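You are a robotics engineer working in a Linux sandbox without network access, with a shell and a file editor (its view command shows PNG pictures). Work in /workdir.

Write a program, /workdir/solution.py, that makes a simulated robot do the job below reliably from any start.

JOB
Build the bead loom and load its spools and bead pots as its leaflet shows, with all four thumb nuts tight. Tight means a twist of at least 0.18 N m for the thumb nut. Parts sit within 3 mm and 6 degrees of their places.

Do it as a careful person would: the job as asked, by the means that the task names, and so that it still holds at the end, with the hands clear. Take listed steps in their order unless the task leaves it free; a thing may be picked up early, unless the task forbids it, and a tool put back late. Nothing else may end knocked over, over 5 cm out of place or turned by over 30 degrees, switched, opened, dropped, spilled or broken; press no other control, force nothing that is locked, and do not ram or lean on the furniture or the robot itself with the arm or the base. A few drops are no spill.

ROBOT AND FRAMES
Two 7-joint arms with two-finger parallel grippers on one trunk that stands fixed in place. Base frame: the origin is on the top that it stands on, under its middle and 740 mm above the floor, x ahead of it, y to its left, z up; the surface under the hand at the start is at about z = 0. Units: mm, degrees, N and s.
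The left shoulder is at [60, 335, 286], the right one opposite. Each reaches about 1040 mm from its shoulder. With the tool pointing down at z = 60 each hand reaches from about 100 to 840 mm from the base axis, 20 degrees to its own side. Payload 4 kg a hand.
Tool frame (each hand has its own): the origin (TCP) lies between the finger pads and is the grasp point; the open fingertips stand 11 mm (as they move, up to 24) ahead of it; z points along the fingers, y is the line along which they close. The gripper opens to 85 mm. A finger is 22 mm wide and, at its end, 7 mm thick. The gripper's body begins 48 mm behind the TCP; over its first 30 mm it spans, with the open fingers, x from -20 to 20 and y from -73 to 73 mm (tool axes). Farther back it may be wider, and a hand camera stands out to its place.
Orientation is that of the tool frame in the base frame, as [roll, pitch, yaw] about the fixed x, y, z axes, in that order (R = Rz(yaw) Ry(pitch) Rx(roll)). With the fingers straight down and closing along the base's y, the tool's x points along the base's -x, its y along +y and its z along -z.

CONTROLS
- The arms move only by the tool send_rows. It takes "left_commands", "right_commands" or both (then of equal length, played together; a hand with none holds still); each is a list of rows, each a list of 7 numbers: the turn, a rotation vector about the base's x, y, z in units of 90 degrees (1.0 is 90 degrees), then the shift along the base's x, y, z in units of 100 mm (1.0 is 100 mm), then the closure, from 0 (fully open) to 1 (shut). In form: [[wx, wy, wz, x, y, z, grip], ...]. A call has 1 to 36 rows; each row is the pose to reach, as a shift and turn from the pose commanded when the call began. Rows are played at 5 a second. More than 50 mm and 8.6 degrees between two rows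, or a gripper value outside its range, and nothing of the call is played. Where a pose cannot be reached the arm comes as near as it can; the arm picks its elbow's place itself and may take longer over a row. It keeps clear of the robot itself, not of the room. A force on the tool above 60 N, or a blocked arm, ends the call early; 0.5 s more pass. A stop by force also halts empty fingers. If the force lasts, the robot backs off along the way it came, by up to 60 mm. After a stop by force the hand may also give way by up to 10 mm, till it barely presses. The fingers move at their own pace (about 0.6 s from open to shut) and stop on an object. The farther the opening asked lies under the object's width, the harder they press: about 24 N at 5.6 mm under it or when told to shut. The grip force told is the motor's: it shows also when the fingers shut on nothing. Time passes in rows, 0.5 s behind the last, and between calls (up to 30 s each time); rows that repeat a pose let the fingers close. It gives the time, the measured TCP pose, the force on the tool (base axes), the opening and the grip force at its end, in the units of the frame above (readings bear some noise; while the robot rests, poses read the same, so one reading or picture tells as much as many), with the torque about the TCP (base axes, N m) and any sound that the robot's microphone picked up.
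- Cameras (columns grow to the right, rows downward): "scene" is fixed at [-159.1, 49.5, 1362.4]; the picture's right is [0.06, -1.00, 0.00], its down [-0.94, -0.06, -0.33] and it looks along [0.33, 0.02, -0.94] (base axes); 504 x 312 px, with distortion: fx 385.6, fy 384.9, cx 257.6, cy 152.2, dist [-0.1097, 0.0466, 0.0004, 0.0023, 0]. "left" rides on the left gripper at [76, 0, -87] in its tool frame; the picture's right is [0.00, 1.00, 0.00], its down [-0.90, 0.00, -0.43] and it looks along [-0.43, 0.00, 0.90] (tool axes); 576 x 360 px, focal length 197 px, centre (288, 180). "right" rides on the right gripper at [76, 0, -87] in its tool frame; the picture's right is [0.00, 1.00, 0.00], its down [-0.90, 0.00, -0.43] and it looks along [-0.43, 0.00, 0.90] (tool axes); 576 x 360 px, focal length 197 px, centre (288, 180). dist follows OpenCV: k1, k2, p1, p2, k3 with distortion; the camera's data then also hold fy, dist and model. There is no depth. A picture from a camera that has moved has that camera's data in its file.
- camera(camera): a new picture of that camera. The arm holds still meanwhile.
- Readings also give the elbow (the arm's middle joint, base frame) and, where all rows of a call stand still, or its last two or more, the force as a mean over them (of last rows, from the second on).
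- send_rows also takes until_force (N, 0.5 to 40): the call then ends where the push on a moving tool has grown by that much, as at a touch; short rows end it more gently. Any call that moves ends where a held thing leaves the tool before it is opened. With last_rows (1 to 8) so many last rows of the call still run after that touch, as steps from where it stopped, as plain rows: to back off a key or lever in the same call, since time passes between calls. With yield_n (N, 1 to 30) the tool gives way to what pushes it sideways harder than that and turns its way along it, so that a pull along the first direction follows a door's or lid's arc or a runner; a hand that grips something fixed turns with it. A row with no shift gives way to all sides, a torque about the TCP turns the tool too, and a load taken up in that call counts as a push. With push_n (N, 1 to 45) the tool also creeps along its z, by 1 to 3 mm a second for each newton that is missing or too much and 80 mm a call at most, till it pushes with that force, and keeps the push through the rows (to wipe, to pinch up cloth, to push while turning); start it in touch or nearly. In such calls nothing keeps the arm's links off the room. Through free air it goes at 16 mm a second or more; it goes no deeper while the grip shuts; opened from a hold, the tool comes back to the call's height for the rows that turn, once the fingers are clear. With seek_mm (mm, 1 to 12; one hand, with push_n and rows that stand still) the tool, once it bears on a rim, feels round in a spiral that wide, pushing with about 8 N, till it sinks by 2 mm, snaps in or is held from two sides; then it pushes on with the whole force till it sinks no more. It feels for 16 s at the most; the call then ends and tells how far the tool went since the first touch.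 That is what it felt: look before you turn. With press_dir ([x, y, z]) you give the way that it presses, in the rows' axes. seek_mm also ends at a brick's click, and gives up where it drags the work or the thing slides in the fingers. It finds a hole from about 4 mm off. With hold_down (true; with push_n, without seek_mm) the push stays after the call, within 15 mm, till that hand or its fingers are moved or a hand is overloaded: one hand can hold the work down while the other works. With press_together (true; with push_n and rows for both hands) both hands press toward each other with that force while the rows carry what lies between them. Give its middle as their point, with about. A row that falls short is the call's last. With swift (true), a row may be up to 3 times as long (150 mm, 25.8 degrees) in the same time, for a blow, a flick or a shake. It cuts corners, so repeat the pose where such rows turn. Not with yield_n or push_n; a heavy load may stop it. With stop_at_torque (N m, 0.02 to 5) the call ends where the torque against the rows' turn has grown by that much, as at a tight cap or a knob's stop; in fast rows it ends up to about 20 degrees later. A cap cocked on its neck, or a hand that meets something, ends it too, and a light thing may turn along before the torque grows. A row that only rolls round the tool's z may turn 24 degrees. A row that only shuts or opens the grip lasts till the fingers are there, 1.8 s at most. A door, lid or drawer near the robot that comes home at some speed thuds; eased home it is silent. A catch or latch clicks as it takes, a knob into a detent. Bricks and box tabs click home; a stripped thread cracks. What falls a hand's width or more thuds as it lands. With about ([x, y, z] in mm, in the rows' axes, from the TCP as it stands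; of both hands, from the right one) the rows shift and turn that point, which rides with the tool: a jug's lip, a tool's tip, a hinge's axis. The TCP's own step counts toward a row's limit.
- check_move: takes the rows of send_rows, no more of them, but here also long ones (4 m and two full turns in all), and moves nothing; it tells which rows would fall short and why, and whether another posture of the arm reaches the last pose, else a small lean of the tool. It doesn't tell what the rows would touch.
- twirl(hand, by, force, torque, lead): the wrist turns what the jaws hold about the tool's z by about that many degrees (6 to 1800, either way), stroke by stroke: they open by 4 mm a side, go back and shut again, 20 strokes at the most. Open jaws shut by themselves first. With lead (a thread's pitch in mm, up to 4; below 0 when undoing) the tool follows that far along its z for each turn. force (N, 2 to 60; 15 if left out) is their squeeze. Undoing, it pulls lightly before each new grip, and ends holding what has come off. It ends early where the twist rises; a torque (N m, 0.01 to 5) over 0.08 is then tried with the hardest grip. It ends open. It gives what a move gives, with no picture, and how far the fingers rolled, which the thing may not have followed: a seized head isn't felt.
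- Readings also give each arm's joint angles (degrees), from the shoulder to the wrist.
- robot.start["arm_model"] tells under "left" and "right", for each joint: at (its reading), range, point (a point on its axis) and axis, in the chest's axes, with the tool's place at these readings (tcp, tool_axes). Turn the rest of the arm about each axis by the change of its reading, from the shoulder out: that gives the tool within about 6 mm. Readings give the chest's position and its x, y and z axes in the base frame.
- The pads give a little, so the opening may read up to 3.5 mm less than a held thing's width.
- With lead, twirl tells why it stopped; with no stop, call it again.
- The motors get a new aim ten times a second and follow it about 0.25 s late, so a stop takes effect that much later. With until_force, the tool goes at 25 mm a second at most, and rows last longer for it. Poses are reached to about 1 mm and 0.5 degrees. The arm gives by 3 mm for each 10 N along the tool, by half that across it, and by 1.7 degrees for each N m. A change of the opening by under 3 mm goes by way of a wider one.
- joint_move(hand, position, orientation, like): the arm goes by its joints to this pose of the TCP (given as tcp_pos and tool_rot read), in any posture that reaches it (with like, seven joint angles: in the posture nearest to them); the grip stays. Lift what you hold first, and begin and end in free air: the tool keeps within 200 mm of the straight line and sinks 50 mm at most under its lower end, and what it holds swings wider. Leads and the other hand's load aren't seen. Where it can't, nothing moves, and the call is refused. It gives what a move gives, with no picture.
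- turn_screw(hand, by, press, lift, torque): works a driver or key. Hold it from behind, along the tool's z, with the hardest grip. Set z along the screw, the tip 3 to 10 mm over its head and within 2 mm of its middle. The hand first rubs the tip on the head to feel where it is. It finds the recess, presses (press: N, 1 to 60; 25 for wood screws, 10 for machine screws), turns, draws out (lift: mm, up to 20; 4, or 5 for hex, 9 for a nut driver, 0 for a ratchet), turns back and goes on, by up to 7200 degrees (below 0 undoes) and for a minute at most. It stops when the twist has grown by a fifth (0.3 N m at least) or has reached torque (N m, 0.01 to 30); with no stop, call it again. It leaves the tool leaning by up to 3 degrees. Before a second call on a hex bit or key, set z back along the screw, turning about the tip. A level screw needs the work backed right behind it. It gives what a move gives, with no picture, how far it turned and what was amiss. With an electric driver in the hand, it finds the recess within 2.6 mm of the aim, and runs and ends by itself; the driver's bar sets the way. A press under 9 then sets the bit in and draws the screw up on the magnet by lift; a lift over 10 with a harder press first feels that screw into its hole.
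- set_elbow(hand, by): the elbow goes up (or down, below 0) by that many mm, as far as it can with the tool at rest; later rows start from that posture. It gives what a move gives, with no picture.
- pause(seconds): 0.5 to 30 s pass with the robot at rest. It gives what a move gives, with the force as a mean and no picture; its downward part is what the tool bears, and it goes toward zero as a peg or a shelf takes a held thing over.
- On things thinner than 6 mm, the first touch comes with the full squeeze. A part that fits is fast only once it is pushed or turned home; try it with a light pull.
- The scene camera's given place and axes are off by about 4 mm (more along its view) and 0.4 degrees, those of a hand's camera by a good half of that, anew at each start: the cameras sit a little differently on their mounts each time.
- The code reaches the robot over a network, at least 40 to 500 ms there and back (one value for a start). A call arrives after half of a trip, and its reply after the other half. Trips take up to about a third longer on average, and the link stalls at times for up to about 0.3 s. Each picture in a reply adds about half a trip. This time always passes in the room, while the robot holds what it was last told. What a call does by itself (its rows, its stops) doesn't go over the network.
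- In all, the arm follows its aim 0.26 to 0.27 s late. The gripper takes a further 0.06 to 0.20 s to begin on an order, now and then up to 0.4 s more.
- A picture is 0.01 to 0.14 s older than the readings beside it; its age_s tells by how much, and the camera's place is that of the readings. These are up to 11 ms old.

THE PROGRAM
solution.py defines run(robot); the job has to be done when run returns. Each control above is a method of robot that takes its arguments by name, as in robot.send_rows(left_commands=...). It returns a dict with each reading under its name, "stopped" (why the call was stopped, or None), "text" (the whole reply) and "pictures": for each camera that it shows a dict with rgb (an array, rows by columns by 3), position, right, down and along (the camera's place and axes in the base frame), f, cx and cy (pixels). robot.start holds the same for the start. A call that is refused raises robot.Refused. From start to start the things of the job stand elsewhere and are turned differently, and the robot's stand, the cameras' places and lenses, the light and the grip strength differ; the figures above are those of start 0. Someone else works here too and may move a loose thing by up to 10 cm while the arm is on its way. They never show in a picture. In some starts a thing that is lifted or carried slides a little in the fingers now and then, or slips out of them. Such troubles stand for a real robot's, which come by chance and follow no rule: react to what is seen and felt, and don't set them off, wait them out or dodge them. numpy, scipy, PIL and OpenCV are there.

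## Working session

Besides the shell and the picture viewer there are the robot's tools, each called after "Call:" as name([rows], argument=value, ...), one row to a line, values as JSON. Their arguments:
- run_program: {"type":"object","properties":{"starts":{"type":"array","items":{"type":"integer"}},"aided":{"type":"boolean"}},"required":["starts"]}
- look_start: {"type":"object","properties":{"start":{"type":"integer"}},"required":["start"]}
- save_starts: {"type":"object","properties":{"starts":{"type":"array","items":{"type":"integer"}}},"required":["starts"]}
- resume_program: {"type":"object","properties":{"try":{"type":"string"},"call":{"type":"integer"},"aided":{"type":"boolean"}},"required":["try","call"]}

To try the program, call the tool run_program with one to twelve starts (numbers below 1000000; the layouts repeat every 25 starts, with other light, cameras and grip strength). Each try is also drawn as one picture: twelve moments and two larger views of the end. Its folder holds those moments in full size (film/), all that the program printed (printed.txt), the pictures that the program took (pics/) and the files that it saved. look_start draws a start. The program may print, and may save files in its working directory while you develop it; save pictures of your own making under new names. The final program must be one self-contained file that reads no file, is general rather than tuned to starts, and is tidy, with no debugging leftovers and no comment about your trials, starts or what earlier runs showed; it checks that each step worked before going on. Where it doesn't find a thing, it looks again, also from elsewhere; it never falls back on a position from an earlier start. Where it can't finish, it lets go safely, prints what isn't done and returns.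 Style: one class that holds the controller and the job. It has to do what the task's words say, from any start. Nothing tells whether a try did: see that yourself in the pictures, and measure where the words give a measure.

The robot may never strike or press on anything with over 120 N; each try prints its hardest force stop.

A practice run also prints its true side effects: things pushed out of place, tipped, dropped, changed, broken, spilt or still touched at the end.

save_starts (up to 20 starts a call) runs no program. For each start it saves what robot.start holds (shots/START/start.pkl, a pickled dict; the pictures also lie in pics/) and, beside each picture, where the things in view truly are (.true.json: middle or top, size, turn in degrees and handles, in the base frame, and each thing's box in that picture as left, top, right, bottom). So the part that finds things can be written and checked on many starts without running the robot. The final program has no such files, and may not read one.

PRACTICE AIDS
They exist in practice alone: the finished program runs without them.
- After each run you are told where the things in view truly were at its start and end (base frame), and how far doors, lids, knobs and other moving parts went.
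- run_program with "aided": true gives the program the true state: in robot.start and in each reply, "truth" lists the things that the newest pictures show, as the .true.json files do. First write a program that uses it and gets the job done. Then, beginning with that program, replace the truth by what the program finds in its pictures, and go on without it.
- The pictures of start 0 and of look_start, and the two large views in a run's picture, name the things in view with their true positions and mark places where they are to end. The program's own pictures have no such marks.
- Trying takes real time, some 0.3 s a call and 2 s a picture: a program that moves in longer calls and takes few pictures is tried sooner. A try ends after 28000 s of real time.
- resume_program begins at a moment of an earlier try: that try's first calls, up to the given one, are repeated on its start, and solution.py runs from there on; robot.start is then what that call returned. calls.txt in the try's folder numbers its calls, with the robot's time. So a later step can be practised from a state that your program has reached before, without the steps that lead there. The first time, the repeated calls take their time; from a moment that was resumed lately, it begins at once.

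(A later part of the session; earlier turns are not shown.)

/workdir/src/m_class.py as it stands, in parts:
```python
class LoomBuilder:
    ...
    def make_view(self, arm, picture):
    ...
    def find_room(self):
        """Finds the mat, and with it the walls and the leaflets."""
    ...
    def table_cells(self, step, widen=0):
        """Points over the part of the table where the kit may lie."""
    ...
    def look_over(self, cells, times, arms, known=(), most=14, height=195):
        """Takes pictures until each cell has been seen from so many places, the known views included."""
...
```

```bash
cd /workdir && cat src/c_arm.py src/d_view.py
```

```text
# ---------------------------------------------------------------- the robot's body

DOWN = pitch(180)
MOUNT = np.array([[0, -0.9027, -0.4303, 75.67], [1, 0, 0, 0], [0, -0.4303, 0.9027, -87], [0, 0, 0, 1]])
WRIST = 310             # from the TCP back to the wrist's middle
TRAVEL = 140            # the hand's lowest point crosses the table at this height
PARKED = (0, -25, 0, 60, 0, 60)


def fingertip(gap):
    """How far the fingertips stand ahead of the TCP."""
    return np.sqrt(57.5 ** 2 - (gap / 2 - 5.7) ** 2) - 33


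def hand_boxes(shut, wide):
    """The hand as boxes (low corner, high corner) in the tool's frame, for y >= 0, as its gap goes
    from shut to wide: first the fingers and the palm, then what is mounted on the wrist."""
    y, out, tip, back = shut / 2, wide / 2, fingertip(shut), fingertip(wide)
    return np.array([[(-11.5, y, back - 38), (11.5, out + 7.5, tip)],
                     [(-11, y, back - 40), (11, out + 13.5, tip - 6)],
                     [(-17, y, back - 52), (17, out + 34, tip - 35)],
                     [(-20, 4 + shut / 5, -95), (20, 63 + 0.16 * wide, tip - 50)],
                     [(-20, 0, -100), (20, 40, -48)],
                     [(-59, 0, -125), (-28, 23, -78)],
                     [(36, 0, -123), (100, 25, -77)],
                     [(30, 0, -183), (88, 49, -140)]])


def corners(boxes):
    """The corners of hand boxes and of their mirror images."""
    picks = grid((0, 1), (0, 1), (0, 1))
    points = (boxes[:, :1] + picks * (boxes[:, 1:] - boxes[:, :1])).reshape(-1, 3)
    return np.vstack([points, points * (1, -1, 1)])


def box_distance(boxes, points):
    """Signed distance of points in the tool's frame from the nearest hand box."""
    x, y, z = (points[..., k].astype(np.float32) for k in range(3))
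    y = np.abs(y)
    least = np.full(x.shape, np.inf, np.float32)
    for low, high in boxes.astype(np.float32):
        dx, dz = np.maximum(low[0] - x, x - high[0]), np.maximum(low[2] - z, z - high[2])
        dy = np.maximum(low[1] - y, y - high[1]) if low[1] > 0 else y - high[1]
        outer = np.sqrt(np.maximum(dx, 0) ** 2 + np.maximum(dy, 0) ** 2 + np.maximum(dz, 0) ** 2)
        least = np.minimum(least, outer + np.minimum(np.maximum(np.maximum(dx, dy), dz), 0))
    return least


def balls(points, radius):
    """Rows of x, y, z and radius."""
    points = np.asarray(points, float)
    return np.concatenate([points, np.full(points.shape[:-1] + (1,), float(radius))], -1)


def forward(arm, joints):
    """For rows of joint angles: the tool's poses, and each joint's point and axis."""
    joints = np.atleast_2d(joints)
    turn, shift = np.tile(np.eye(3), (len(joints), 1, 1)), np.tile(arm.chest, (len(joints), 1))
    points, axes = [], []
    for j, (axis, point) in enumerate(zip(arm.axis, arm.point)):
        cross = np.cross(np.eye(3), axis)
        angle = np.radians(joints[:, j] - arm.at[j])[:, None, None]
        points.append(turn @ point + shift)
        axes.append(turn @ axis)
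        turn = turn @ (np.eye(3) + np.sin(angle) * cross + (1 - np.cos(angle)) * cross @ cross)
        shift = points[-1] - turn @ point
    tools = np.tile(np.eye(4), (len(joints), 1, 1))
    tools[:, :3, :3], tools[:, :3, 3] = turn @ arm.tool_axes.T, turn @ arm.tcp + shift
    return tools, np.stack(points, 1), np.stack(axes, 1)


def solve_joints(arm, tools, swivel=0.0, near=None):
    """Elbow-up joint angles for the tool poses, with the third joint at swivel or as in near;
    and whether each pose is reached inside the joints' ranges."""
    if near is None:
        wrist = tools[:, :3, 3] - WRIST * tools[:, :3, 2] - arm.chest - arm.point[0]
        joints = np.tile([0.0, 30, swivel, 100, 0, 60, 0], (len(tools), 1))
        joints[:, 0] = np.degrees(np.arctan2(wrist[:, 1], wrist[:, 0])) * np.sign(arm.axis[0, 2])
        now, _, axes = forward(arm, joints)
        across = np.cross(now[:, :3, 0], tools[:, :3, 0]) + np.cross(now[:, :3, 1], tools[:, :3, 1])
        aligned = (now[:, :3, :2] * tools[:, :3, :2]).sum((1, 2))
        joints[:, 6] = np.degrees(np.arctan2((across * axes[:, 6]).sum(1), aligned))
    else:
        joints = np.array(np.broadcast_to(near, (len(tools), 7)), float)
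    free = [0, 1, 3, 4, 5, 6]
    low, high = arm.range[:, 0] + 2, arm.range[:, 1] - 2
    for _ in range(16):
        now, points, axes = forward(arm, joints)
        miss = np.c_[tools[:, :3, 3] - now[:, :3, 3], 300 * np.radians(turn_between(now, tools))]
        moves = np.concatenate([np.cross(axes, now[:, None, :3, 3] - points), 300 * axes], 2)[:, free]
        change = np.degrees(np.linalg.solve(moves @ moves.transpose(0, 2, 1) + 25 * np.eye(6), moves @ miss[..., None]))
        joints[:, free] += change[..., 0] / np.maximum(np.abs(change).max(1) / 25, 1)
        joints[:, :6] = np.clip(joints[:, :6], low[:6], high[:6])
    if near is None:
        joints[:, 6] = (joints[:, 6] + 180) % 360 - 180
    return joints, (norm(miss) < 0.5) & (joints[:, 6] > low[6] + 6) & (joints[:, 6] < high[6] - 6)


def arm_balls(arm, joints):
    """Balls that cover the arm from its shoulder to the gripper's body, for rows of joint angles."""
    tools, points, _ = forward(arm, joints)
    flange = tools[:, :3, 3] - 130 * tools[:, :3, 2]
    links = [(points[:, 1], points[:, 3], 54, 9), (points[:, 3], points[:, 5], 48, 7), (points[:, 5], flange, 42, 7)]
    return np.concatenate([balls(np.linspace(a, b, count + 1, axis=1)[:, 1:], radius)
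                           for a, b, radius, count in links], 1)


def stand_balls(arms):
    """Balls that cover the arms' columns and the mast between them."""
    found = [balls(grid([0], [0], range(0, 1000, 25)), 20), balls(grid([0], [0], (10, 40)), 52),
             balls(grid(range(-90, 31, 20), (-12, 12), (85, 110)), 28)]
    for arm in arms:
        x, y, _ = arm.chest + arm.point[0]
        found.append(balls(grid([x], [y], range(0, 310, 25)), 52))
    return np.vstack(found)


# ---------------------------------------------------------------- pictures

FOCAL = 196.6
SIZE = np.array([576, 360])


def project(camera, points):
    """Pixels and depths of points in a hand camera."""
    local = (points - camera[:3, 3]) @ camera[:3, :3]
    return FOCAL * local[..., :2] / np.maximum(local[..., 2:], 1e-3) + (SIZE - 1) / 2, local[..., 2]


def pixel_rays(camera, pixels):
    """The rays through pixels, scaled to unit depth."""
    return np.c_[(pixels - (SIZE - 1) / 2) / FOCAL, np.ones(len(pixels))] @ camera[:3, :3].T


def hand_screen(mount, gap, margin):
    """For each pixel, the depth at which the camera's own hand hides the view."""
    rays = pixel_rays(mount, grid(np.arange(0.5, SIZE[1], 2), np.arange(0.5, SIZE[0], 2))[:, ::-1])
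    depth = np.full(len(rays), 1e4)
    for low, high in [*hand_boxes(gap, gap)[:5], ((-20, 0, -100), (20, 80 * gap / 85, -30))]:
        for side in (1, -1):
            solid = box(low, high, 'black')
            solid.centre[1] *= side
            depth = np.minimum(depth, ray_entry(solid, mount[:3, 3], rays))
    depth = cv2.resize(depth.reshape(SIZE[::-1] // 2).astype(np.float32), SIZE, interpolation=cv2.INTER_NEAREST)
    return cv2.erode(depth, np.ones((2 * margin + 1, 2 * margin + 1)))


def screened(screen, camera, occluders):
    """The screen with these balls painted in."""
    screen = screen.copy()
    pixels, depth = project(camera, occluders[:, :3])
    for (u, v), d, radius in zip(pixels, depth, occluders[:, 3]):
        if d > radius and abs(u) < 2000 and abs(v) < 2000:
            disc = cv2.circle(np.full_like(screen, 1e4), (int(u), int(v)), int(FOCAL * radius / d), float(d), -1)
            np.minimum(screen, disc, out=screen)
    return screen


def sample(image, pixels, nearest=False):
    """The image's values at any array of pixels."""
    flat = pixels.reshape(-1, 2).astype(np.float32)
    count = len(flat)
    flat = np.resize(flat, (count // 256 + 1, 256, 2))
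    values = cv2.remap(image, flat, None, cv2.INTER_NEAREST if nearest else cv2.INTER_LINEAR)
    return values.reshape((-1,) + image.shape[2:])[:count].reshape(pixels.shape[:-1] + image.shape[2:])


def sighted(view, points):
    """Pixels and depths of points, and which of them are in the picture and clear of the robot."""
    pixels, depth = project(view.camera, points)
    framed = (np.abs(pixels - (SIZE - 1) / 2) < SIZE / 2 - 4).all(-1) & (depth > 30)
    return pixels, depth, framed & (depth < sample(view.screen, pixels, nearest=True))


def find_mat(views):
    """The green mat's far left corner: the mat is cooler in colour than the wood all round it."""
    step, band = 2, 5
    xs, ys = np.arange(0, 760, step), np.arange(-400, 1100, step)
    points = grid(xs, ys, [0]).reshape(len(xs), len(ys), 3)
    contrast, weight = np.zeros((2, 2, len(xs), len(ys)), np.float32)
    for view in views:
        pixels, depth, clear = sighted(view, points)
        warmth = sample(view.light[..., 0] - view.light[..., 2], pixels)
        for axis in (0, 1):
            smooth = ndimage.uniform_filter1d(warmth, band, axis)
            good = ndimage.minimum_filter1d(clear & (depth < 750), 2 * band + 1, axis) * (300 / np.maximum(depth, 200)) ** 2
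            contrast[axis] += good * np.clip(np.roll(smooth, -3, axis) - np.roll(smooth, 3, axis), -0.5, 0.5)
            weight[axis] += good
    rise = contrast / (weight + 0.05)
    deep, wide = (int(length / step) for length in MAT)
    across = ndimage.uniform_filter1d(rise[0], wide, 1, mode='constant', origin=(wide - 1) // 2) * wide
    along = ndimage.uniform_filter1d(rise[1], deep, 0, mode='constant', origin=(deep - 1) // 2) * deep
    score = (across - np.roll(across, deep, 0) + 2 * along - np.roll(along, wide, 1)) * (ys > 360) * (xs > MAT[0])[:, None]
    i, j = np.unravel_index(score.argmax(), score.shape)
    return np.array([xs[i], ys[j]], float) if min(across[i, j], along[i, j]) > 10 else None
```

```bash
cd /workdir && cat src/m_class.py dev/t_mat.py dev/meas.py
```

```text
class LoomBuilder:
    """The controller and the job."""

    def __init__(self, robot):
        self.robot = robot
        self.reply = robot.start
        self.arms = {hand: self.describe_arm(hand) for hand in ('left', 'right')}
        self.stand = stand_balls(self.arms.values())
        self.corner = None          # the green mat's far left corner
        self.base = None            # the loom's base
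        self.things = []            # all that has been found: the base, the rack and the parts
        self.clutter = np.zeros((0, 4))
        self.views = []             # the pictures of the last look round

    # ------------------------------------------------------------ readings and plain moves

    def describe_arm(self, hand):
        model = self.robot.start['arm_model'][hand]
        arm = SimpleNamespace(hand=hand, chest=np.array(self.reply['chest position'], float), mount=MOUNT,
                              calibrated=False, parked=False, closure=0.0, held=None,
                              **{key: np.array(model[key], float)
                                 for key in ('at', 'range', 'point', 'axis', 'tcp', 'tool_axes')})
        arm.axis /= norm(arm.axis)[:, None]
        arm.aim = self.tool(arm)
        return arm

    def other(self, arm):
        return self.arms['right' if arm.hand == 'left' else 'left']

    def tool(self, arm):
        m = pose(self.reply[arm.hand + '_tcp_pos'])
        m[:3, :3] = Rotation.from_euler('xyz', self.reply[arm.hand + '_tool_rot'], degrees=True).as_matrix()
        return m

    def joints(self, arm):
        return np.array(self.reply[arm.hand + '_joint angles'], float)

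    def gap(self, arm):
        return float(np.clip(self.reply[arm.hand + '_finger_gap'], 0, 85))

    def slide(self, arm, target, gap=None, step=25.0, **guard):
        """Moves the tool on a straight line. Returns why it was stopped, or None."""
        if gap is not None:
            arm.closure = float(np.clip(1 - gap / 85, 0, 1))
        turn, shift = turn_between(arm.aim, target), target[:3, 3] - arm.aim[:3, 3]
        count = int(np.clip(np.ceil(max(norm(shift) / step, norm(turn) / 5)), 1, 34))
        rows = [[*map(float, min(i / count, 1) * np.r_[turn / 90, shift / 100]), arm.closure]
                for i in range(1, count + 3)]
        self.reply = self.robot.send_rows(**{arm.hand + '_commands': rows}, **guard)
        reached = not self.reply['stopped'] and norm(self.tool(arm)[:3, 3] - target[:3, 3]) < 4
        arm.aim = target if reached else self.tool(arm)
        return None if reached else self.reply['stopped'] or 'fell short'

    def set_gap(self, arm, gap):
        arm.closure = float(np.clip(1 - gap / 85, 0, 1))
        self.reply = self.robot.send_rows(**{arm.hand + '_commands': [[0.0] * 6 + [arm.closure]] * 2})
        if self.reply['stopped']:
            arm.aim = self.tool(arm)

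    # ------------------------------------------------------------ keeping clear

    def obstacles(self, but=None):
        """Balls for all that stands on the table, and for the leaflets."""
        found = [balls(carry(t.pose, SHAPES[t.kind].cloud), 0.3) for t in self.things
                 if t is not but and t.pose is not None]
        for foot, right, left in LEAFLETS:
            up, y = grid(span(0, 1, 0.035), span(right, left, 11)).T
            x = self.corner[0] + foot + up * LEAFLET_TOP[0]
            found.append(balls(np.c_[x, self.corner[1] + y, up * LEAFLET_TOP[1]], 3))
        return np.vstack(found + [self.clutter])

    def wall_room(self, points):
        return (self.corner + WALLS - points[..., :2]).min(-1)

    def hand_room(self, tools, boxes, obstacles):
        """How far the hand stays from the walls, the stand and the obstacles at each tool pose."""
        outline = carry(tools, corners(boxes))
        room = self.wall_room(outline).min(1) - 3
        low, high = outline.min(1), outline.max(1)
        obstacles = np.vstack([obstacles, self.stand + (0, 0, 0, 18)])
        reach = obstacles[:, 3:] + 15
        obstacles = obstacles[((obstacles[:, :3] > low.min(0) - reach) & (obstacles[:, :3] < high.max(0) + reach)).all(1)]
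        reach = obstacles[:, 3:] + 15
        for i in np.flatnonzero(room > 0):
            near = obstacles[((obstacles[:, :3] > low[i] - reach) & (obstacles[:, :3] < high[i] + reach)).all(1)]
            local = (near[:, :3] - tools[i, :3, 3]) @ tools[i, :3, :3]
            room[i] = (box_distance(boxes, local) - near[:, 3]).min(initial=min(room[i], 15))
        return room

    def arm_room(self, arm, joints, obstacles, other_joints):
        """How far the arm's links stay from everything else, for each row of joint angles."""
        links = arm_balls(arm, joints)
        room = (self.wall_room(links) - links[..., 3]).min(1)
        room = np.minimum(room, (links[..., 2] - links[..., 3]).min(1) - 15)
        own = norm(self.stand[:, :2] - (arm.chest + arm.point[0])[:2]) < 1
        other = self.other(arm)
        other_hand = carry(forward(other, other_joints)[0][0], grid((-30, 50), [0], (-110, -50)).tolist() + [(0, 0, 0)])
        robot = np.vstack([self.stand[~own], arm_balls(other, other_joints)[0], balls(other_hand, 65)])
        for group, which in ((robot, links), (self.stand[own], links[:, 12:])):
            gaps = norm(which[:, :, None, :3] - group[:, :3]) - which[:, :, None, 3] - group[:, 3]
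            room = np.minimum(room, gaps.min((1, 2)) - 15)
        low = links[..., 2] - links[..., 3] < LEAFLET_TOP[1] + 20
        if low.any():
            gaps = np.full(low.shape, np.inf)
            gaps[low] = KDTree(obstacles[:, :3]).query(links[low][:, :3], distance_upper_bound=90)[0] - links[low][:, 3]
            room = np.minimum(room, gaps.min(1) - 3)
        return room

    def carried_boxes(self, arm):
        """The hand as it is now, with what it holds."""
        boxes = hand_boxes(self.gap(arm), self.gap(arm))
        if arm.held is None:
            return boxes
        cloud = carry(arm.held.grip, SHAPES[arm.held.kind].cloud)
        cloud[:, 1] = np.abs(cloud[:, 1])
        return np.vstack([boxes, [[(cloud[:, 0].min(), 0, cloud[:, 2].min()), cloud.max(0)]]])

    def way_is_clear(self, arm, a, b, obstacles):
        """Whether the arm can go straight from the joint angles a to b."""
        joints = np.linspace(a, b, int(np.abs(b - a).max() / 4) + 3)
        tools = forward(arm, joints)[0]
        path = tools[:, :3, 3]
        line = np.linspace(path[0], path[-1], 30)
        if norm(path[:, None] - line).min(1).max() > 170 or path[:, 2].min() < line[:, 2].min() - 35:
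            return False
        boxes = self.carried_boxes(arm)
        room = np.minimum(self.hand_room(tools, boxes, obstacles),
                          self.arm_room(arm, joints, obstacles, self.joints(self.other(arm))))
        room = np.minimum(room, carry(tools, corners(boxes))[..., 2].min(1) - 90)
        progress = np.linspace(0, 1, len(room)) * np.abs(b - a).max()
        wanted = np.minimum(np.minimum(room[0] + progress / 4, room[-1] + progress[::-1] / 4), 12)
        return bool((room >= wanted - 1).all())

    def find_way(self, arm, goal):
        """Joint angles to pass on the way to the goal's, the goal's included; None if there is no way."""
        obstacles, start = self.obstacles(arm.held), self.joints(arm)
        if self.way_is_clear(arm, start, goal, obstacles):
            return [goal]
        ends = forward(arm, [start, goal])[0]
        stops = [solve_joints(arm, raised(ends, height), near=[start, goal]) for height in (70, 160)]
        stops = [q for joints, reached in stops for q in joints[reached]]
        for turn in span(*sorted((start[6], goal[6])), 90):
            for heading in {start[0], goal[0], (start[0] + goal[0]) / 2, -30, 30}:
                stops += [np.array([heading, lean, 0, elbow, 0, wrist, turn])
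                          for lean, elbow, wrist in ((15, 95, 70), (-5, 95, 55))]
        stops = np.array(stops)
        tools = forward(arm, stops)[0]
        roomy = np.minimum(self.hand_room(tools, self.carried_boxes(arm), obstacles),
                           self.arm_room(arm, stops, obstacles, self.joints(self.other(arm)))) > 3
        nodes = np.vstack([start, goal, stops[roomy]])
        cost = 50 + np.abs(nodes[:, None] - nodes).max(2)
        cost[0, 1] = cost[1, 0] = np.inf
        tried = set()
        while True:
            before = dijkstra(cost, indices=1, return_predecessors=True)[1]
            if before[0] < 0:
                return None
            way = [0]
            while way[-1] != 1:
                way.append(before[way[-1]])
            for i, j in zip(way, way[1:]):
                if (i, j) not in tried and not self.way_is_clear(arm, nodes[i], nodes[j], obstacles):
                    cost[i, j] = cost[j, i] = np.inf
                    break
                tried.add((i, j))
            else:
                return list(nodes[way[1:]])

    def travel(self, arm, joints, target=None):
        """Takes the arm through free air to these joint angles, and its tool to the target. Returns whether it got there."""
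        way = self.find_way(arm, joints)
        if way is None:
            return False
        tools = list(forward(arm, way)[0])
        if target is not None:
            tools[-1] = target
        for stop, tool in zip(way, tools):
            try:
                self.reply = self.robot.joint_move(
                    hand=arm.hand, position=tool[:3, 3].tolist(), like=stop.tolist(),
                    orientation=Rotation.from_matrix(tool[:3, :3]).as_euler('xyz', degrees=True).tolist())
            except self.robot.Refused:
                return False
            arm.parked = False
            if self.reply['stopped'] or norm(self.tool(arm)[:3, 3] - tool[:3, 3]) > 5:
                arm.aim = self.tool(arm)
                return False
            arm.aim = tool
        return True

    def parked_joints(self, arm):
        return np.array([*PARKED, np.clip(self.joints(arm)[6], -150, 150)], float)

    def park(self, arm):
        """Stands the arm up, out of the other's way."""
        if not arm.parked:
            arm.parked = self.travel(arm, self.parked_joints(arm))
        return arm.parked

    def go(self, arm, joints, target):
        return self.park(self.other(arm)) and self.travel(arm, joints, target)

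    # ------------------------------------------------------------ looking

    def make_view(self, arm, picture):
        tool = self.tool(arm)
        axes = np.array([picture['right'], picture['down'], picture['along']]).T
        tool[:3, :3] = Rotation.from_matrix(axes @ MOUNT[:3, :3].T).as_matrix()
        view = SimpleNamespace(arm=arm, tool=tool, gap=self.gap(arm),
                               light=np.log(picture['rgb'].astype(np.float32) + 10))
        self.aim_view(view)
        return view

    def aim_view(self, view):
        """Sets the view's camera pose from what is known of its mount."""
        view.camera = view.tool @ view.arm.mount
        screen = hand_screen(view.arm.mount, view.gap, 2 if view.arm.calibrated else 8)
        view.screen = screened(screen, view.camera, self.stand)

    def snap(self, arm):
        return self.make_view(arm, self.robot.camera(camera=arm.hand)['pictures'][arm.hand])

    def find_room(self):
        """Finds the mat, and with it the walls and the leaflets."""
        self.views = [self.make_view(arm, self.robot.start['pictures'][hand]) for hand, arm in self.arms.items()]
        self.corner = find_mat(self.views)
        for hand in ('left', 'right', 'left'):
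            if self.corner is None:
                arm = self.arms[hand]
                self.slide(arm, raised(arm.aim, 60), until_force=8)
                self.views.append(self.snap(arm))
                self.corner = find_mat(self.views)
        return self.corner is not None

    def table_cells(self, step, widen=0):
        """Points over the part of the table where the kit may lie."""
        x, y = self.corner
        cells = grid(span(x - 570, x + 90 + widen, step), span(y - 700 - 2 * widen, y + 15, step), [15])
        hidden = (norm(cells[:, None, :2] - self.stand[:, :2]) < self.stand[:, 3]).any(1)
        for foot, right, left in LEAFLETS:
            hidden |= (cells[:, 0] > x + foot - 10) & (cells[:, 1] > y + right - 10) & (cells[:, 1] < y + left + 10)
        return cells[~hidden]

    def look_over(self, cells, times, arms, known=(), most=14, height=195):
        """Takes pictures until each cell has been seen from so many places, the known views included."""
        low, high = cells.min(0) - 100, cells.max(0) + 100
        tools = np.array([pose((x, y, height), (0, 0, yaw)) @ pitch(tilt) @ DOWN
                          for x, y in grid(span(low[0], high[0], 85), span(low[1], high[1], 85))
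                          for yaw in (0, 90, 180, 270) for tilt in (0, -25)])
        obstacles = self.obstacles()
        tools = tools[self.hand_room(tools, hand_boxes(85, 85), obstacles) > 12]
        screen = hand_screen(MOUNT, 85, 6)
        blockers = np.vstack([self.stand[::2], obstacles[obstacles[:, 2] > 45][::25] + (0, 0, 0, 12)])

        def worth(camera):
            _, _, clear = sighted(SimpleNamespace(camera=camera, screen=screen), cells)
            rays, to_blockers = cells - camera[:3, 3], blockers[:, :3] - camera[:3, 3]
            length = norm(rays)
            ahead = rays / length[:, None] @ to_blockers.T
            blocked = (ahead < length[:, None] - 20) & (norm(to_blockers) ** 2 - ahead ** 2 < blockers[:, 3] ** 2)
            return (clear & ~blocked.any(1)) * np.clip((500 - length) / 130, 0, 1)

        options = []
        for arm in arms:
            joints, reached = solve_joints(arm, tools)
            reached[reached] = self.arm_room(arm, joints[reached], obstacles, self.parked_joints(self.other(arm))) > 12
            options += [(arm, q, tool, worth(tool @ MOUNT)) for q, tool in zip(joints[reached], tools[reached])]
        views = list(known)
        while options and len(views) < len(known) + most:
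            lacking = np.maximum(times - sum(worth(v.camera) for v in views), np.zeros(len(cells)))
            options = [o for o in options if all(norm((o[2] @ MOUNT - v.camera)[:3, 3]) > 70 for v in views)]
            gains = np.array([np.minimum(gain, lacking) @ lacking / times for _, _, _, gain in options])
            if gains.max(initial=0) < 0.004 * len(cells):
                break
            effort = [500 + np.abs(q - self.joints(arm)).max() + 300 * arm.parked for arm, q, _, _ in options]
            arm, q, tool, _ = options.pop(np.argmax(gains / effort))
            if self.go(arm, q, tool):
                if self.gap(arm) < 80 and arm.held is None:
                    self.set_gap(arm, 85)
                views.append(self.snap(arm))
        return views[len(known):]

import pickle,time,json
exec(''.join(open('/workdir/src/'+f).read() for f in ('a_geom.py','b_parts.py','c_arm.py','d_view.py','m_class.py')))
for s in range(28):
    d=pickle.load(open(f'/workdir/shots/{s}/start.pkl','rb'))
    t=time.time(); b=LoomBuilder(SimpleNamespace(start=d)); 
    b.views=[b.make_view(a,d['pictures'][h]) for h,a in b.arms.items()]
    base=[t for c in ('scene','left','right') for t in json.load(open(f'/workdir/shots/{s}/pics/000_{c}.true.json'))['things'] if t['name']=='loom base'][0]['centre']
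    c=find_mat(b.views); print(s,c,c-base[:2],find_mat(b.views[:1]),find_mat(b.views[1:]),round(time.time()-t,1))
import pickle,cv2,numpy as np
from scipy.spatial.transform import Rotation as Rot
from scipy.optimize import least_squares
from sheet import sheet
np.set_printoptions(precision=2,suppress=True,linewidth=170)
def T(p=(0,0,0),w=(0,0,0)):
    M=np.eye(4); M[:3,:3]=Rot.from_rotvec(w,degrees=True).as_matrix(); M[:3,3]=p; return M
def ap(M,P): return P@M[:3,:3].T+M[:3,3]
def camT(p):
    M=np.eye(4); R=np.array([p['right'],p['down'],p['along']]).T; M[:3,:3]=Rot.from_matrix(R).as_matrix(); M[:3,3]=p['position']; return M
def toolT(st,h):
    M=np.eye(4); M[:3,:3]=Rot.from_euler('xyz',st[h+'_tool_rot'],degrees=True).as_matrix(); M[:3,3]=st[h+'_tcp_pos']; return M
def pr(C,P,f=196.6):
    q=(P-C[:3,3])@C[:3,:3]; return f*q[:,:2]/q[:,2:]+[288,180]
# edges: ('seg',a,b,n) ('circ',c,r,n) ('sil',xy,r,z0,z1,n) ; solids: ('box',lo,hi) ('cyl',xy,r,z0,z1)
def edges(E,eye):
    P=[];D=[];I=[]
    for k,e in enumerate(E):
        if e[0]=='seg':
            a,b=np.array(e[1],float),np.array(e[2],float); t=np.linspace(0,1,e[3]+2)[1:-1,None]
            p=a+(b-a)*t; d=np.tile((b-a)/np.linalg.norm(b-a),(len(p),1))
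        elif e[0]=='circ':
            t=np.arange(e[3])*2*np.pi/e[3]; p=np.array(e[1])+e[2]*np.c_[np.cos(t),np.sin(t),0*t]; d=np.c_[-np.sin(t),np.cos(t),0*t]
        else:
            v=eye[:2]-e[1]; a=np.arctan2(v[1],v[0]); b=np.arccos(min(1,e[2]/np.linalg.norm(v))); z=np.linspace(e[3],e[4],e[5]+2)[1:-1]
            p=np.vstack([np.c_[0*z+e[1][0]+e[2]*np.cos(a+s*b),0*z+e[1][1]+e[2]*np.sin(a+s*b),z] for s in (1,-1)]); d=np.repeat([[0,0,-1.],[0,0,1]],len(z),0)
        P.append(p);D.append(d);I+= [k]*len(p)
    return np.vstack(P),np.vstack(D),np.array(I)
def visible(S,eye,P,sh=0.12):
    d=P-eye; d=np.where(np.abs(d)<1e-9,1e-9,d); vis=np.ones(len(P),bool)
    for s in S:
        if s[0]=='box':
            a=(np.array(s[1])+sh-eye)/d; b=(np.array(s[2])-sh-eye)/d; t0=np.minimum(a,b).max(1); t1=np.maximum(a,b).min(1)
        else:
            o=eye[:2]-s[1]; A=(d[:,:2]**2).sum(1); B=d[:,:2]@o; disc=B*B-A*(o@o-(s[2]-sh)**2); r=np.sqrt(np.maximum(disc,0))
            a=(s[3]+sh-eye[2])/d[:,2]; b=(s[4]-sh-eye[2])/d[:,2]
            t0=np.maximum((-B-r)/A,np.minimum(a,b)); t1=np.minimum((-B+r)/A,np.maximum(a,b))
        vis&=~((t0<t1)&(t0<1))
    return vis
def openmask():
    m=np.ones((360,576),'u1')
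    pts=np.array([(40,0),(275,265),(370,295),(440,300),(470,345),(525,345),(610,465),(665,465),(675,385),(605,220),(610,130),(720,185),(1010,185),(1120,130),(1125,225),(1055,385),(1070,465),(1115,465),(1210,345),(1260,335),(1295,295),(1360,295),(1450,275),(1700,0)])/3
    cv2.fillPoly(m,[np.round([575,359]-pts).astype('i4')],0); return cv2.erode(m,np.ones((5,5)))
MASK=openmask()
def match(img,uv,n,reach):
    s=np.arange(-reach-1,reach+1.01,0.25); t=np.c_[-n[:,1],n[:,0]]
    prof=0
    for k in (-0.7,0,0.7):
        q=(uv[:,None]+s[None,:,None]*n[:,None]+k*t[:,None]).astype('f4'); prof=prof+cv2.remap(img,q[...,0],q[...,1],cv2.INTER_CUBIC)/3
    g=np.linalg.norm(prof[:,4:]-prof[:,:-4],axis=2); s=s[2:-2]
    pk=(g[:,1:-1]>g[:,:-2])&(g[:,1:-1]>=g[:,2:])
    sc=np.where(pk,np.minimum(g[:,1:-1],25)*np.exp(-0.7*(s[1:-1]/reach)**2),0); k=sc.argmax(1)+1; i=np.arange(len(k))
    a,b,c=g[i,k-1],g[i,k],g[i,k+1]; off=s[k]+0.25*0.5*(a-c)/np.minimum(a-2*b+c,-1e-6)
    return off,np.where(sc.max(1)>0,b,0)
def bundle(views,items,x0,free,reaches=(5,4,3,2,2,1.5),src='cam',draw=None,prior=None):
    """items: list of (fn(x)->(M,E,S), view idx list); x dict; mounts x['left'], x['right']"""
    x={k:np.array(v,float) for k,v in x0.items()}
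    def cam(v,x):
        m=x[v['cam']]
        if src=='cam': return camT(v['pic'])@T(m[:3],m[3:6])
        N=np.eye(4); N[:3,:3]=np.array([[0,1,0],[-0.9027,0,-0.4303],[-0.4303,0,0.9027]]).T; N[:3,3]=[75.7,0,-87]
        return toolT(v['last'],v['cam'])@N@T(m[:3],m[3:6])
    def pp(v,x,P): return pr(cam(v,x),P,x['f'])+x['c']
    def pack(x): return np.concatenate([np.ravel(x[k]) for k in free])
    def unpack(z):
        y=dict(x); i=0
        for k in free: n=x[k].size; y[k]=z[i:i+n].reshape(x[k].shape); i+=n
        return y
    for reach in reaches:
        obs=[]
        for ii,(fn,idx) in enumerate(items):
            M,E,S=fn(x)
            for j in idx:
                v=views[j]; C=cam(v,x); eye=ap(np.linalg.inv(M),C[None,:3,3])[0]
                P,D,I=edges(E,eye); uv=pp(v,x,ap(M,P)); t=pp(v,x,ap(M,P+0.1*D))-uv; ln=np.linalg.norm(t,axis=1); n=np.c_[t[:,1],-t[:,0]]/ln[:,None]
                ok=visible(S,eye,P)&(uv[:,0]>6)&(uv[:,0]<570)&(uv[:,1]>6)&(uv[:,1]<354)&(((ap(M,P)-C[:3,3])@C[:3,2])>20)
                ok[ok]&=v.get('mask',MASK)[uv[ok,1].astype(int),uv[ok,0].astype(int)]>0
                if ok.sum()<3: continue
                off,g=match(v['pic']['rgb'].astype('f4'),uv[ok],n[ok],reach); w=np.clip((g-3)/12,0,1)
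                obs.append((ii,j,ok,uv[ok]+off[:,None]*n[ok],n[ok],w,eye,I[ok]))
        def res(z,split=False):
            y=unpack(z); out=[]; mod=[fn(y) for fn,_ in items]
            for ii,j,ok,tg,n,w,eye,I in obs:
                M,E,S=mod[ii]; out.append(((pp(views[j],y,ap(M,edges(E,eye)[0][ok]))-tg)*n).sum(1)*(1 if split else w))
            return out if split else np.concatenate(out+[0.02*(z-z0)])
        z0=pack(x)
        r=least_squares(res,z0,loss='cauchy',f_scale=reach/5,diff_step=None,max_nfev=8); x=unpack(r.x)
    rs=res(r.x,True)
    allr=np.concatenate([a[o[5]>0.5] for a,o in zip(rs,obs)]); print('median abs',np.median(np.abs(allr)),'n',len(allr))
    for k in free: print(k,x[k])
    if draw:
        ims=[]
        for (ii,j,ok,tg,n,w,eye,I),a in zip(obs,rs):
            uv=tg+a[:,None]*n; c=(uv.max(0)+uv.min(0))/2; sz=(uv.max(0)-uv.min(0)).max()+16; s=draw[1]/sz
            A=np.array([[s,0,draw[1]/2-s*c[0]],[0,s,draw[1]/2-s*c[1]]])
            im=cv2.warpAffine(np.ascontiguousarray(views[j]['pic']['rgb'][...,::-1]),A,(draw[1],draw[1]),flags=cv2.INTER_CUBIC)
            im=(255*(im/255.)**0.7).astype('u1')
            for u,ww,aa in zip(uv,w,a): cv2.circle(im,tuple(np.round(A@[*u,1]).astype(int)),1,(0,255,0) if ww>0.3 and abs(aa)<0.5 else (0,0,255),-1)
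            cv2.putText(im,str(j),(5,20),0,0.6,(255,255,255),2); ims.append(im)
        sheet(ims[:draw[3]],draw[0],draw[2])
    return x,obs,rs
def boxedges(lo,hi,step=5,n=None,bottom=True):
    E=[]
    for ax in range(3):
        o=[i for i in range(3) if i!=ax]
        for i in (lo,hi):
            for j in (lo,hi):
                a=np.array(lo,float); a[o[0]]=i[o[0]]; a[o[1]]=j[o[1]]; b=a.copy(); b[ax]=hi[ax]
                if not bottom and ax!=2 and j is lo: continue
                E.append(('seg',a,b,n[ax]))
    return E
```

View /workdir/start0/pics/000_scene.png

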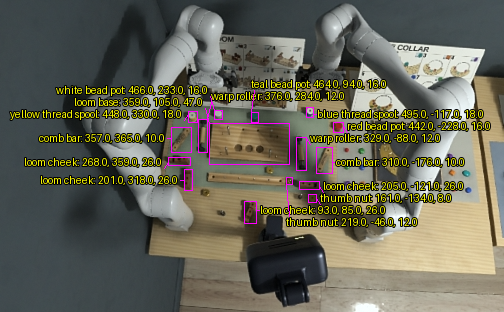

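```bash
cd /workdir && ls v runs runs/005_start1 | head -100; cat dev/sheet.py dev/lib0.py dev/mech.py; python3 -c "
import json
d=json.load(open('shots/0/pics/000_scene.true.json'))
for t in d['things']: print(t)
print({k:v for k,v in d.items() if k!='things'})"
```

```text
runs:
003_start1
004_start0
005_start1
006_start1
007_start1
008_start1
009_start1
010_start1
011_start1
012_start1
013_start1
014_start1

runs/005_start1:
calls.txt
film
film.png
log.pkl
pics
printed.txt
solution.py

v:
a.png
b.png
c.png
d.png
e.png
f.png
g.png
l0.png
leaf1.png
leaf10.png
leaf11.png
leaf2.png
leaf3.png
leaf4.png
leaf5.png
leaf6.png
leaf7.png
leaf8.png
leaf9.png
leafA.png
leafB.png
leafC.png
lefts.png
s0.png
scenes.png
t13.png
t14.png
t16.png
t17.png
import pickle,cv2,numpy as np,sys
def sheet(ims,out,cols=3):
    h=max(i.shape[0] for i in ims); w=max(i.shape[1] for i in ims)
    ims=[cv2.copyMakeBorder(i,0,h-i.shape[0],0,w-i.shape[1],cv2.BORDER_CONSTANT) for i in ims]
    while len(ims)%cols: ims.append(np.zeros_like(ims[0]))
    cv2.imwrite(out,np.vstack([np.hstack(ims[i:i+cols]) for i in range(0,len(ims),cols)]))
import numpy as np, pickle, time
from scipy.spatial.transform import Rotation as Rot
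def Rz(a): return Rot.from_euler('z',a,degrees=True).as_matrix()
def Ry(a): return Rot.from_euler('y',a,degrees=True).as_matrix()
def Rx(a): return Rot.from_euler('x',a,degrees=True).as_matrix()
DOWN=np.diag([-1.,1.,-1.])
class X:
    def __init__(s,robot):
        s.r=robot; s.last=robot.start; s.g={'left':0.,'right':0.}; s.log=[]
    def pose(s,h):
        return np.array(s.last[h+'_tcp_pos'],float), Rot.from_euler('xyz',s.last[h+'_tool_rot'],degrees=True).as_matrix()
    def upd(s,o):
        if 'left_tcp_pos' in o: s.last=o
        return o
    def move(s,h,p=None,R=None,g=None,step=45,rstep=8,**kw):
        p0,R0=s.pose(h)
        p=p0 if p is None else np.array(p,float); R=R0 if R is None else R
        if g is not None: s.g[h]=g
        w=Rot.from_matrix(R@R0.T).as_rotvec(degrees=True); d=p-p0
        n=int(max(1,np.ceil(np.linalg.norm(d)/step),np.ceil(np.linalg.norm(w)/rstep)))
        m=min(n,36)
        rows=[[*(w*i/n/90),*(d*i/n/100),s.g[h]] for i in range(1,m+1)]
        o=s.upd(s.r.send_rows(**{h+'_commands':[[float(v) for v in r] for r in rows]},**kw))
        if o['stopped']: print('STOP',o['stopped'])
        elif m<n: return s.move(h,p,R,g,step,rstep,**kw)
        return o
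    def pic(s,c,tag=''):
        o=s.r.camera(camera=c)
        s.log.append(dict(tag=tag,cam=c,pic=o['pictures'][c],last={k:v for k,v in s.last.items() if k!='pictures'},truth=o.get('truth')))
        return o
    def save(s):
        pickle.dump(s.log,open('log.pkl','wb'))
def T(p=(0,0,0),yaw=0,R=None):
    M=np.eye(4); M[:3,:3]=Rz(yaw) if R is None else R; M[:3,3]=p; return M
def jm(x,h,M,q3=0):
    p=M[:3,3];R=M[:3,:3]
    m=x.r.start['arm_model'][h]; ch=x.r.start['chest position']; sg=1 if h=='left' else -1
    q0=np.array([-sg*np.degrees(np.arctan2(p[1]-335*sg,p[0]-60)),30,q3,100,0,60,0])
    q,e=ik(m,ch,np.array(p,float),R,q0)
    if e[0]>1: print('unreach',p,e); return False
    o=x.upd(x.r.joint_move(hand=h,position=[float(v) for v in p],orientation=[float(v) for v in Rot.from_matrix(R).as_euler('xyz',degrees=True)],like=[float(v) for v in q[0]]))
    return True
def brief(x,h,tag,o=None):
    o=o or x.last
    extra=[l[:150] for l in o['text'].split('\n') if not l.startswith(('left','right','chest','clock','stops so'))]
    print(tag,o['clock'],o[h+'_tcp_pos'],o[h+'_tool_rot'],'F',o[h+'_wrist_force'],o[h+'_wrist_torque'],'gap',o[h+'_finger_gap'],o[h+'_grasp_force'],'q3',o[h+'_joint angles'][2],o[h+'_joint angles'][6],extra)
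def line(x,h,M,g=None,step=20,hold=2,**kw):
    p0,R0=x.pose(h)
    if g is not None: x.g[h]=g
    w=Rot.from_matrix(M[:3,:3]@R0.T).as_rotvec(degrees=True); d=M[:3,3]-p0
    n=int(max(1,np.ceil(np.linalg.norm(d)/step),np.ceil(np.linalg.norm(w)/8)))
    rows=[[float(v) for v in [*(w*min(i,n)/n/90),*(d*min(i,n)/n/100),x.g[h]]] for i in range(1,n+1+hold)]
    return x.upd(x.r.send_rows(**{h+'_commands':rows},**kw))
def err(x,h,M):
    p0,R0=x.pose(h); return (p0-M[:3,3]).round(2), Rot.from_matrix(R0@M[:3,:3].T).as_rotvec(degrees=True).round(2)
def grip(x,h,g,n=2):
    x.g[h]=g; return x.upd(x.r.send_rows(**{h+'_commands':[[0,0,0,0,0,0,g]]*n}))
def up(M,z): N=M.copy(); N[2,3]+=z; return N
def at(M,z): N=M.copy(); N[2,3]=z; return N
def pick(x,h,G,w):
    jm(x,h,at(G,190)); line(x,h,up(G,50),g=1-(w+16)/85); print(err(x,h,up(G,50))); x.pic(h,'pre')
    line(x,h,G); print(err(x,h,G)); line(x,h,G); print(err(x,h,G)); brief(x,h,'down')
    grip(x,h,1); brief(x,h,'grip'); x.pic(h,'grip'); line(x,h,at(G,190)); brief(x,h,'lift'); x.pic(h,'held')
def place(x,h,G,dz,w,rel=True,off=(0,0)):
    G=G.copy(); G[:2,3]+=off
    jm(x,h,at(G,190)); A=up(G,dz+4)
    line(x,h,A); print(err(x,h,A)); line(x,h,A); print(err(x,h,A)); x.pic(h,'over')
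    line(x,h,up(G,-2),step=5,hold=0,until_force=6); brief(x,h,'ins'); print(err(x,h,G))
    if rel:
        grip(x,h,1-(w+12)/85); brief(x,h,'rel'); line(x,h,at(G,190)); x.pic(h,'done')
{'name': 'loom base', 'centre': [359.0, 105.0, 47.0], 'size': [290.0, 140.0, 94.0], 'yaw': -90.0, 'tilt': 0, 'foot_top_z': [0.0, 94.0], 'box': [209, 123, 289, 164]}
{'name': 'loom cheek', 'centre': [268.0, 359.0, 26.0], 'size': [71.0, 16.0, 52.0], 'yaw': 88.0, 'tilt': 0, 'foot_top_z': [0.0, 52.0], 'box': [168, 157, 190, 165]}
{'name': 'loom cheek', 'centre': [201.0, 318.0, 26.0], 'size': [71.0, 16.0, 52.0], 'yaw': 4.0, 'tilt': 0, 'foot_top_z': [0.0, 52.0], 'box': [184, 169, 192, 190]}
{'name': 'loom cheek', 'centre': [93.0, 85.0, 26.0], 'size': [71.0, 16.0, 52.0], 'yaw': 160.0, 'tilt': 0, 'foot_top_z': [0.0, 52.0], 'box': [244, 201, 256, 223]}
{'name': 'loom cheek', 'centre': [205.0, -121.0, 26.0], 'size': [71.0, 16.0, 52.0], 'yaw': -86.0, 'tilt': 0, 'foot_top_z': [0.0, 52.0], 'box': [299, 181, 319, 189]}
{'name': 'warp roller', 'centre': [376.0, 284.0, 12.0], 'size': [24.0, 126.0, 24.0], 'yaw': -87.0, 'tilt': 0, 'foot_top_z': [0.0, 24.0], 'box': [198, 119, 207, 152]}
{'name': 'comb bar', 'centre': [357.0, 365.0, 10.0], 'size': [20.0, 104.0, 19.0], 'yaw': 62.0, 'tilt': 0, 'foot_top_z': [0.0, 19.0], 'box': [171, 127, 191, 152]}
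{'name': 'warp roller', 'centre': [329.0, -88.0, 12.0], 'size': [24.0, 126.0, 24.0], 'yaw': -83.0, 'tilt': 0, 'foot_top_z': [0.0, 24.0], 'box': [296, 137, 306, 170]}
{'name': 'comb bar', 'centre': [310.0, -176.0, 10.0], 'size': [20.0, 104.0, 19.0], 'yaw': -112.0, 'tilt': 0, 'foot_top_z': [0.0, 19.0], 'box': [316, 147, 332, 173]}
{'name': 'blue thread spool', 'centre': [495.0, -117.0, 18.0], 'size': [27.0, 27.0, 36.0], 'yaw': -113.0, 'tilt': 0, 'foot_top_z': [0.0, 36.0], 'box': [306, 107, 313, 117]}
{'name': 'yellow thread spool', 'centre': [448.0, 330.0, 18.0], 'size': [27.0, 27.0, 36.0], 'yaw': 166.0, 'tilt': 0, 'foot_top_z': [0.0, 36.0], 'box': [188, 111, 197, 122]}
{'name': 'red bead pot', 'centre': [442.0, -228.0, 16.0], 'size': [28.0, 28.0, 31.0], 'yaw': -131.0, 'tilt': 0, 'foot_top_z': [0.0, 31.0], 'box': [333, 122, 343, 132]}
{'name': 'white bead pot', 'centre': [466.0, 233.0, 16.0], 'size': [28.0, 28.0, 31.0], 'yaw': -120.0, 'tilt': 0, 'foot_top_z': [0.0, 31.0], 'box': [214, 110, 222, 119]}
{'name': 'teal bead pot', 'centre': [464.0, 94.0, 16.0], 'size': [28.0, 28.0, 31.0], 'yaw': 86.0, 'tilt': 0, 'foot_top_z': [0.0, 31.0], 'box': [251, 112, 258, 122]}
{'name': 'thumb nut', 'centre': [219.0, -46.0, 12.0], 'size': [26.0, 26.0, 16.0], 'yaw': 137.0, 'tilt': 61, 'foot_top_z': [-7.0, 30.0], 'box': [286, 177, 292, 184]}
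{'name': 'thumb nut', 'centre': [161.0, -134.0, 8.0], 'size': [26.0, 26.0, 16.0], 'yaw': -142.0, 'tilt': 0, 'foot_top_z': [0.0, 16.0], 'box': [308, 194, 316, 202]}
{'time_s': 0.0}
```

```bash
cd /workdir && cat > dev/build.sh <<'EOF'
#!/bin/bash
# usage: build.sh tail.py
cat /workdir/src/[a-y]_*.py "$1" > /workdir/solution.py
python3 -m py_compile /workdir/solution.py && wc -l /workdir/solution.py
EOF
chmod +x dev/build.sh
cat > dev/survey_tail.py <<'EOF'

def run(robot):
    import pickle, time
    log=[]
    class B(LoomBuilder):
        def snap(self, arm):
            o=self.robot.camera(camera=arm.hand)
            log.append(dict(hand=arm.hand,pic=o['pictures'][arm.hand],last={k:v for k,v in self.reply.items() if k not in('pictures','truth')},truth=o.get('truth')))
            return self.make_view(arm,o['pictures'][arm.hand])
        def travel(self,arm,joints,target=None):
            t=time.process_time(); r=super().travel(arm,joints,target)
            print(arm.hand,np.round(joints),None if target is None else np.round(target[:3,3]),r,self.reply['clock'],round(time.process_time()-t,1),self.reply['stopped'])
            return r
    b=B(robot)
    print(b.find_room(),b.corner)
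    v=b.look_over(b.table_cells(30),3,list(b.arms.values()),most=20)
    print(len(v),time.process_time())
    pickle.dump(dict(start=dict(robot.start),log=log,corner=b.corner),open('log.pkl','wb'))
EOF
dev/build.sh dev/survey_tail.py
```

```text
728 /workdir/solution.py
```

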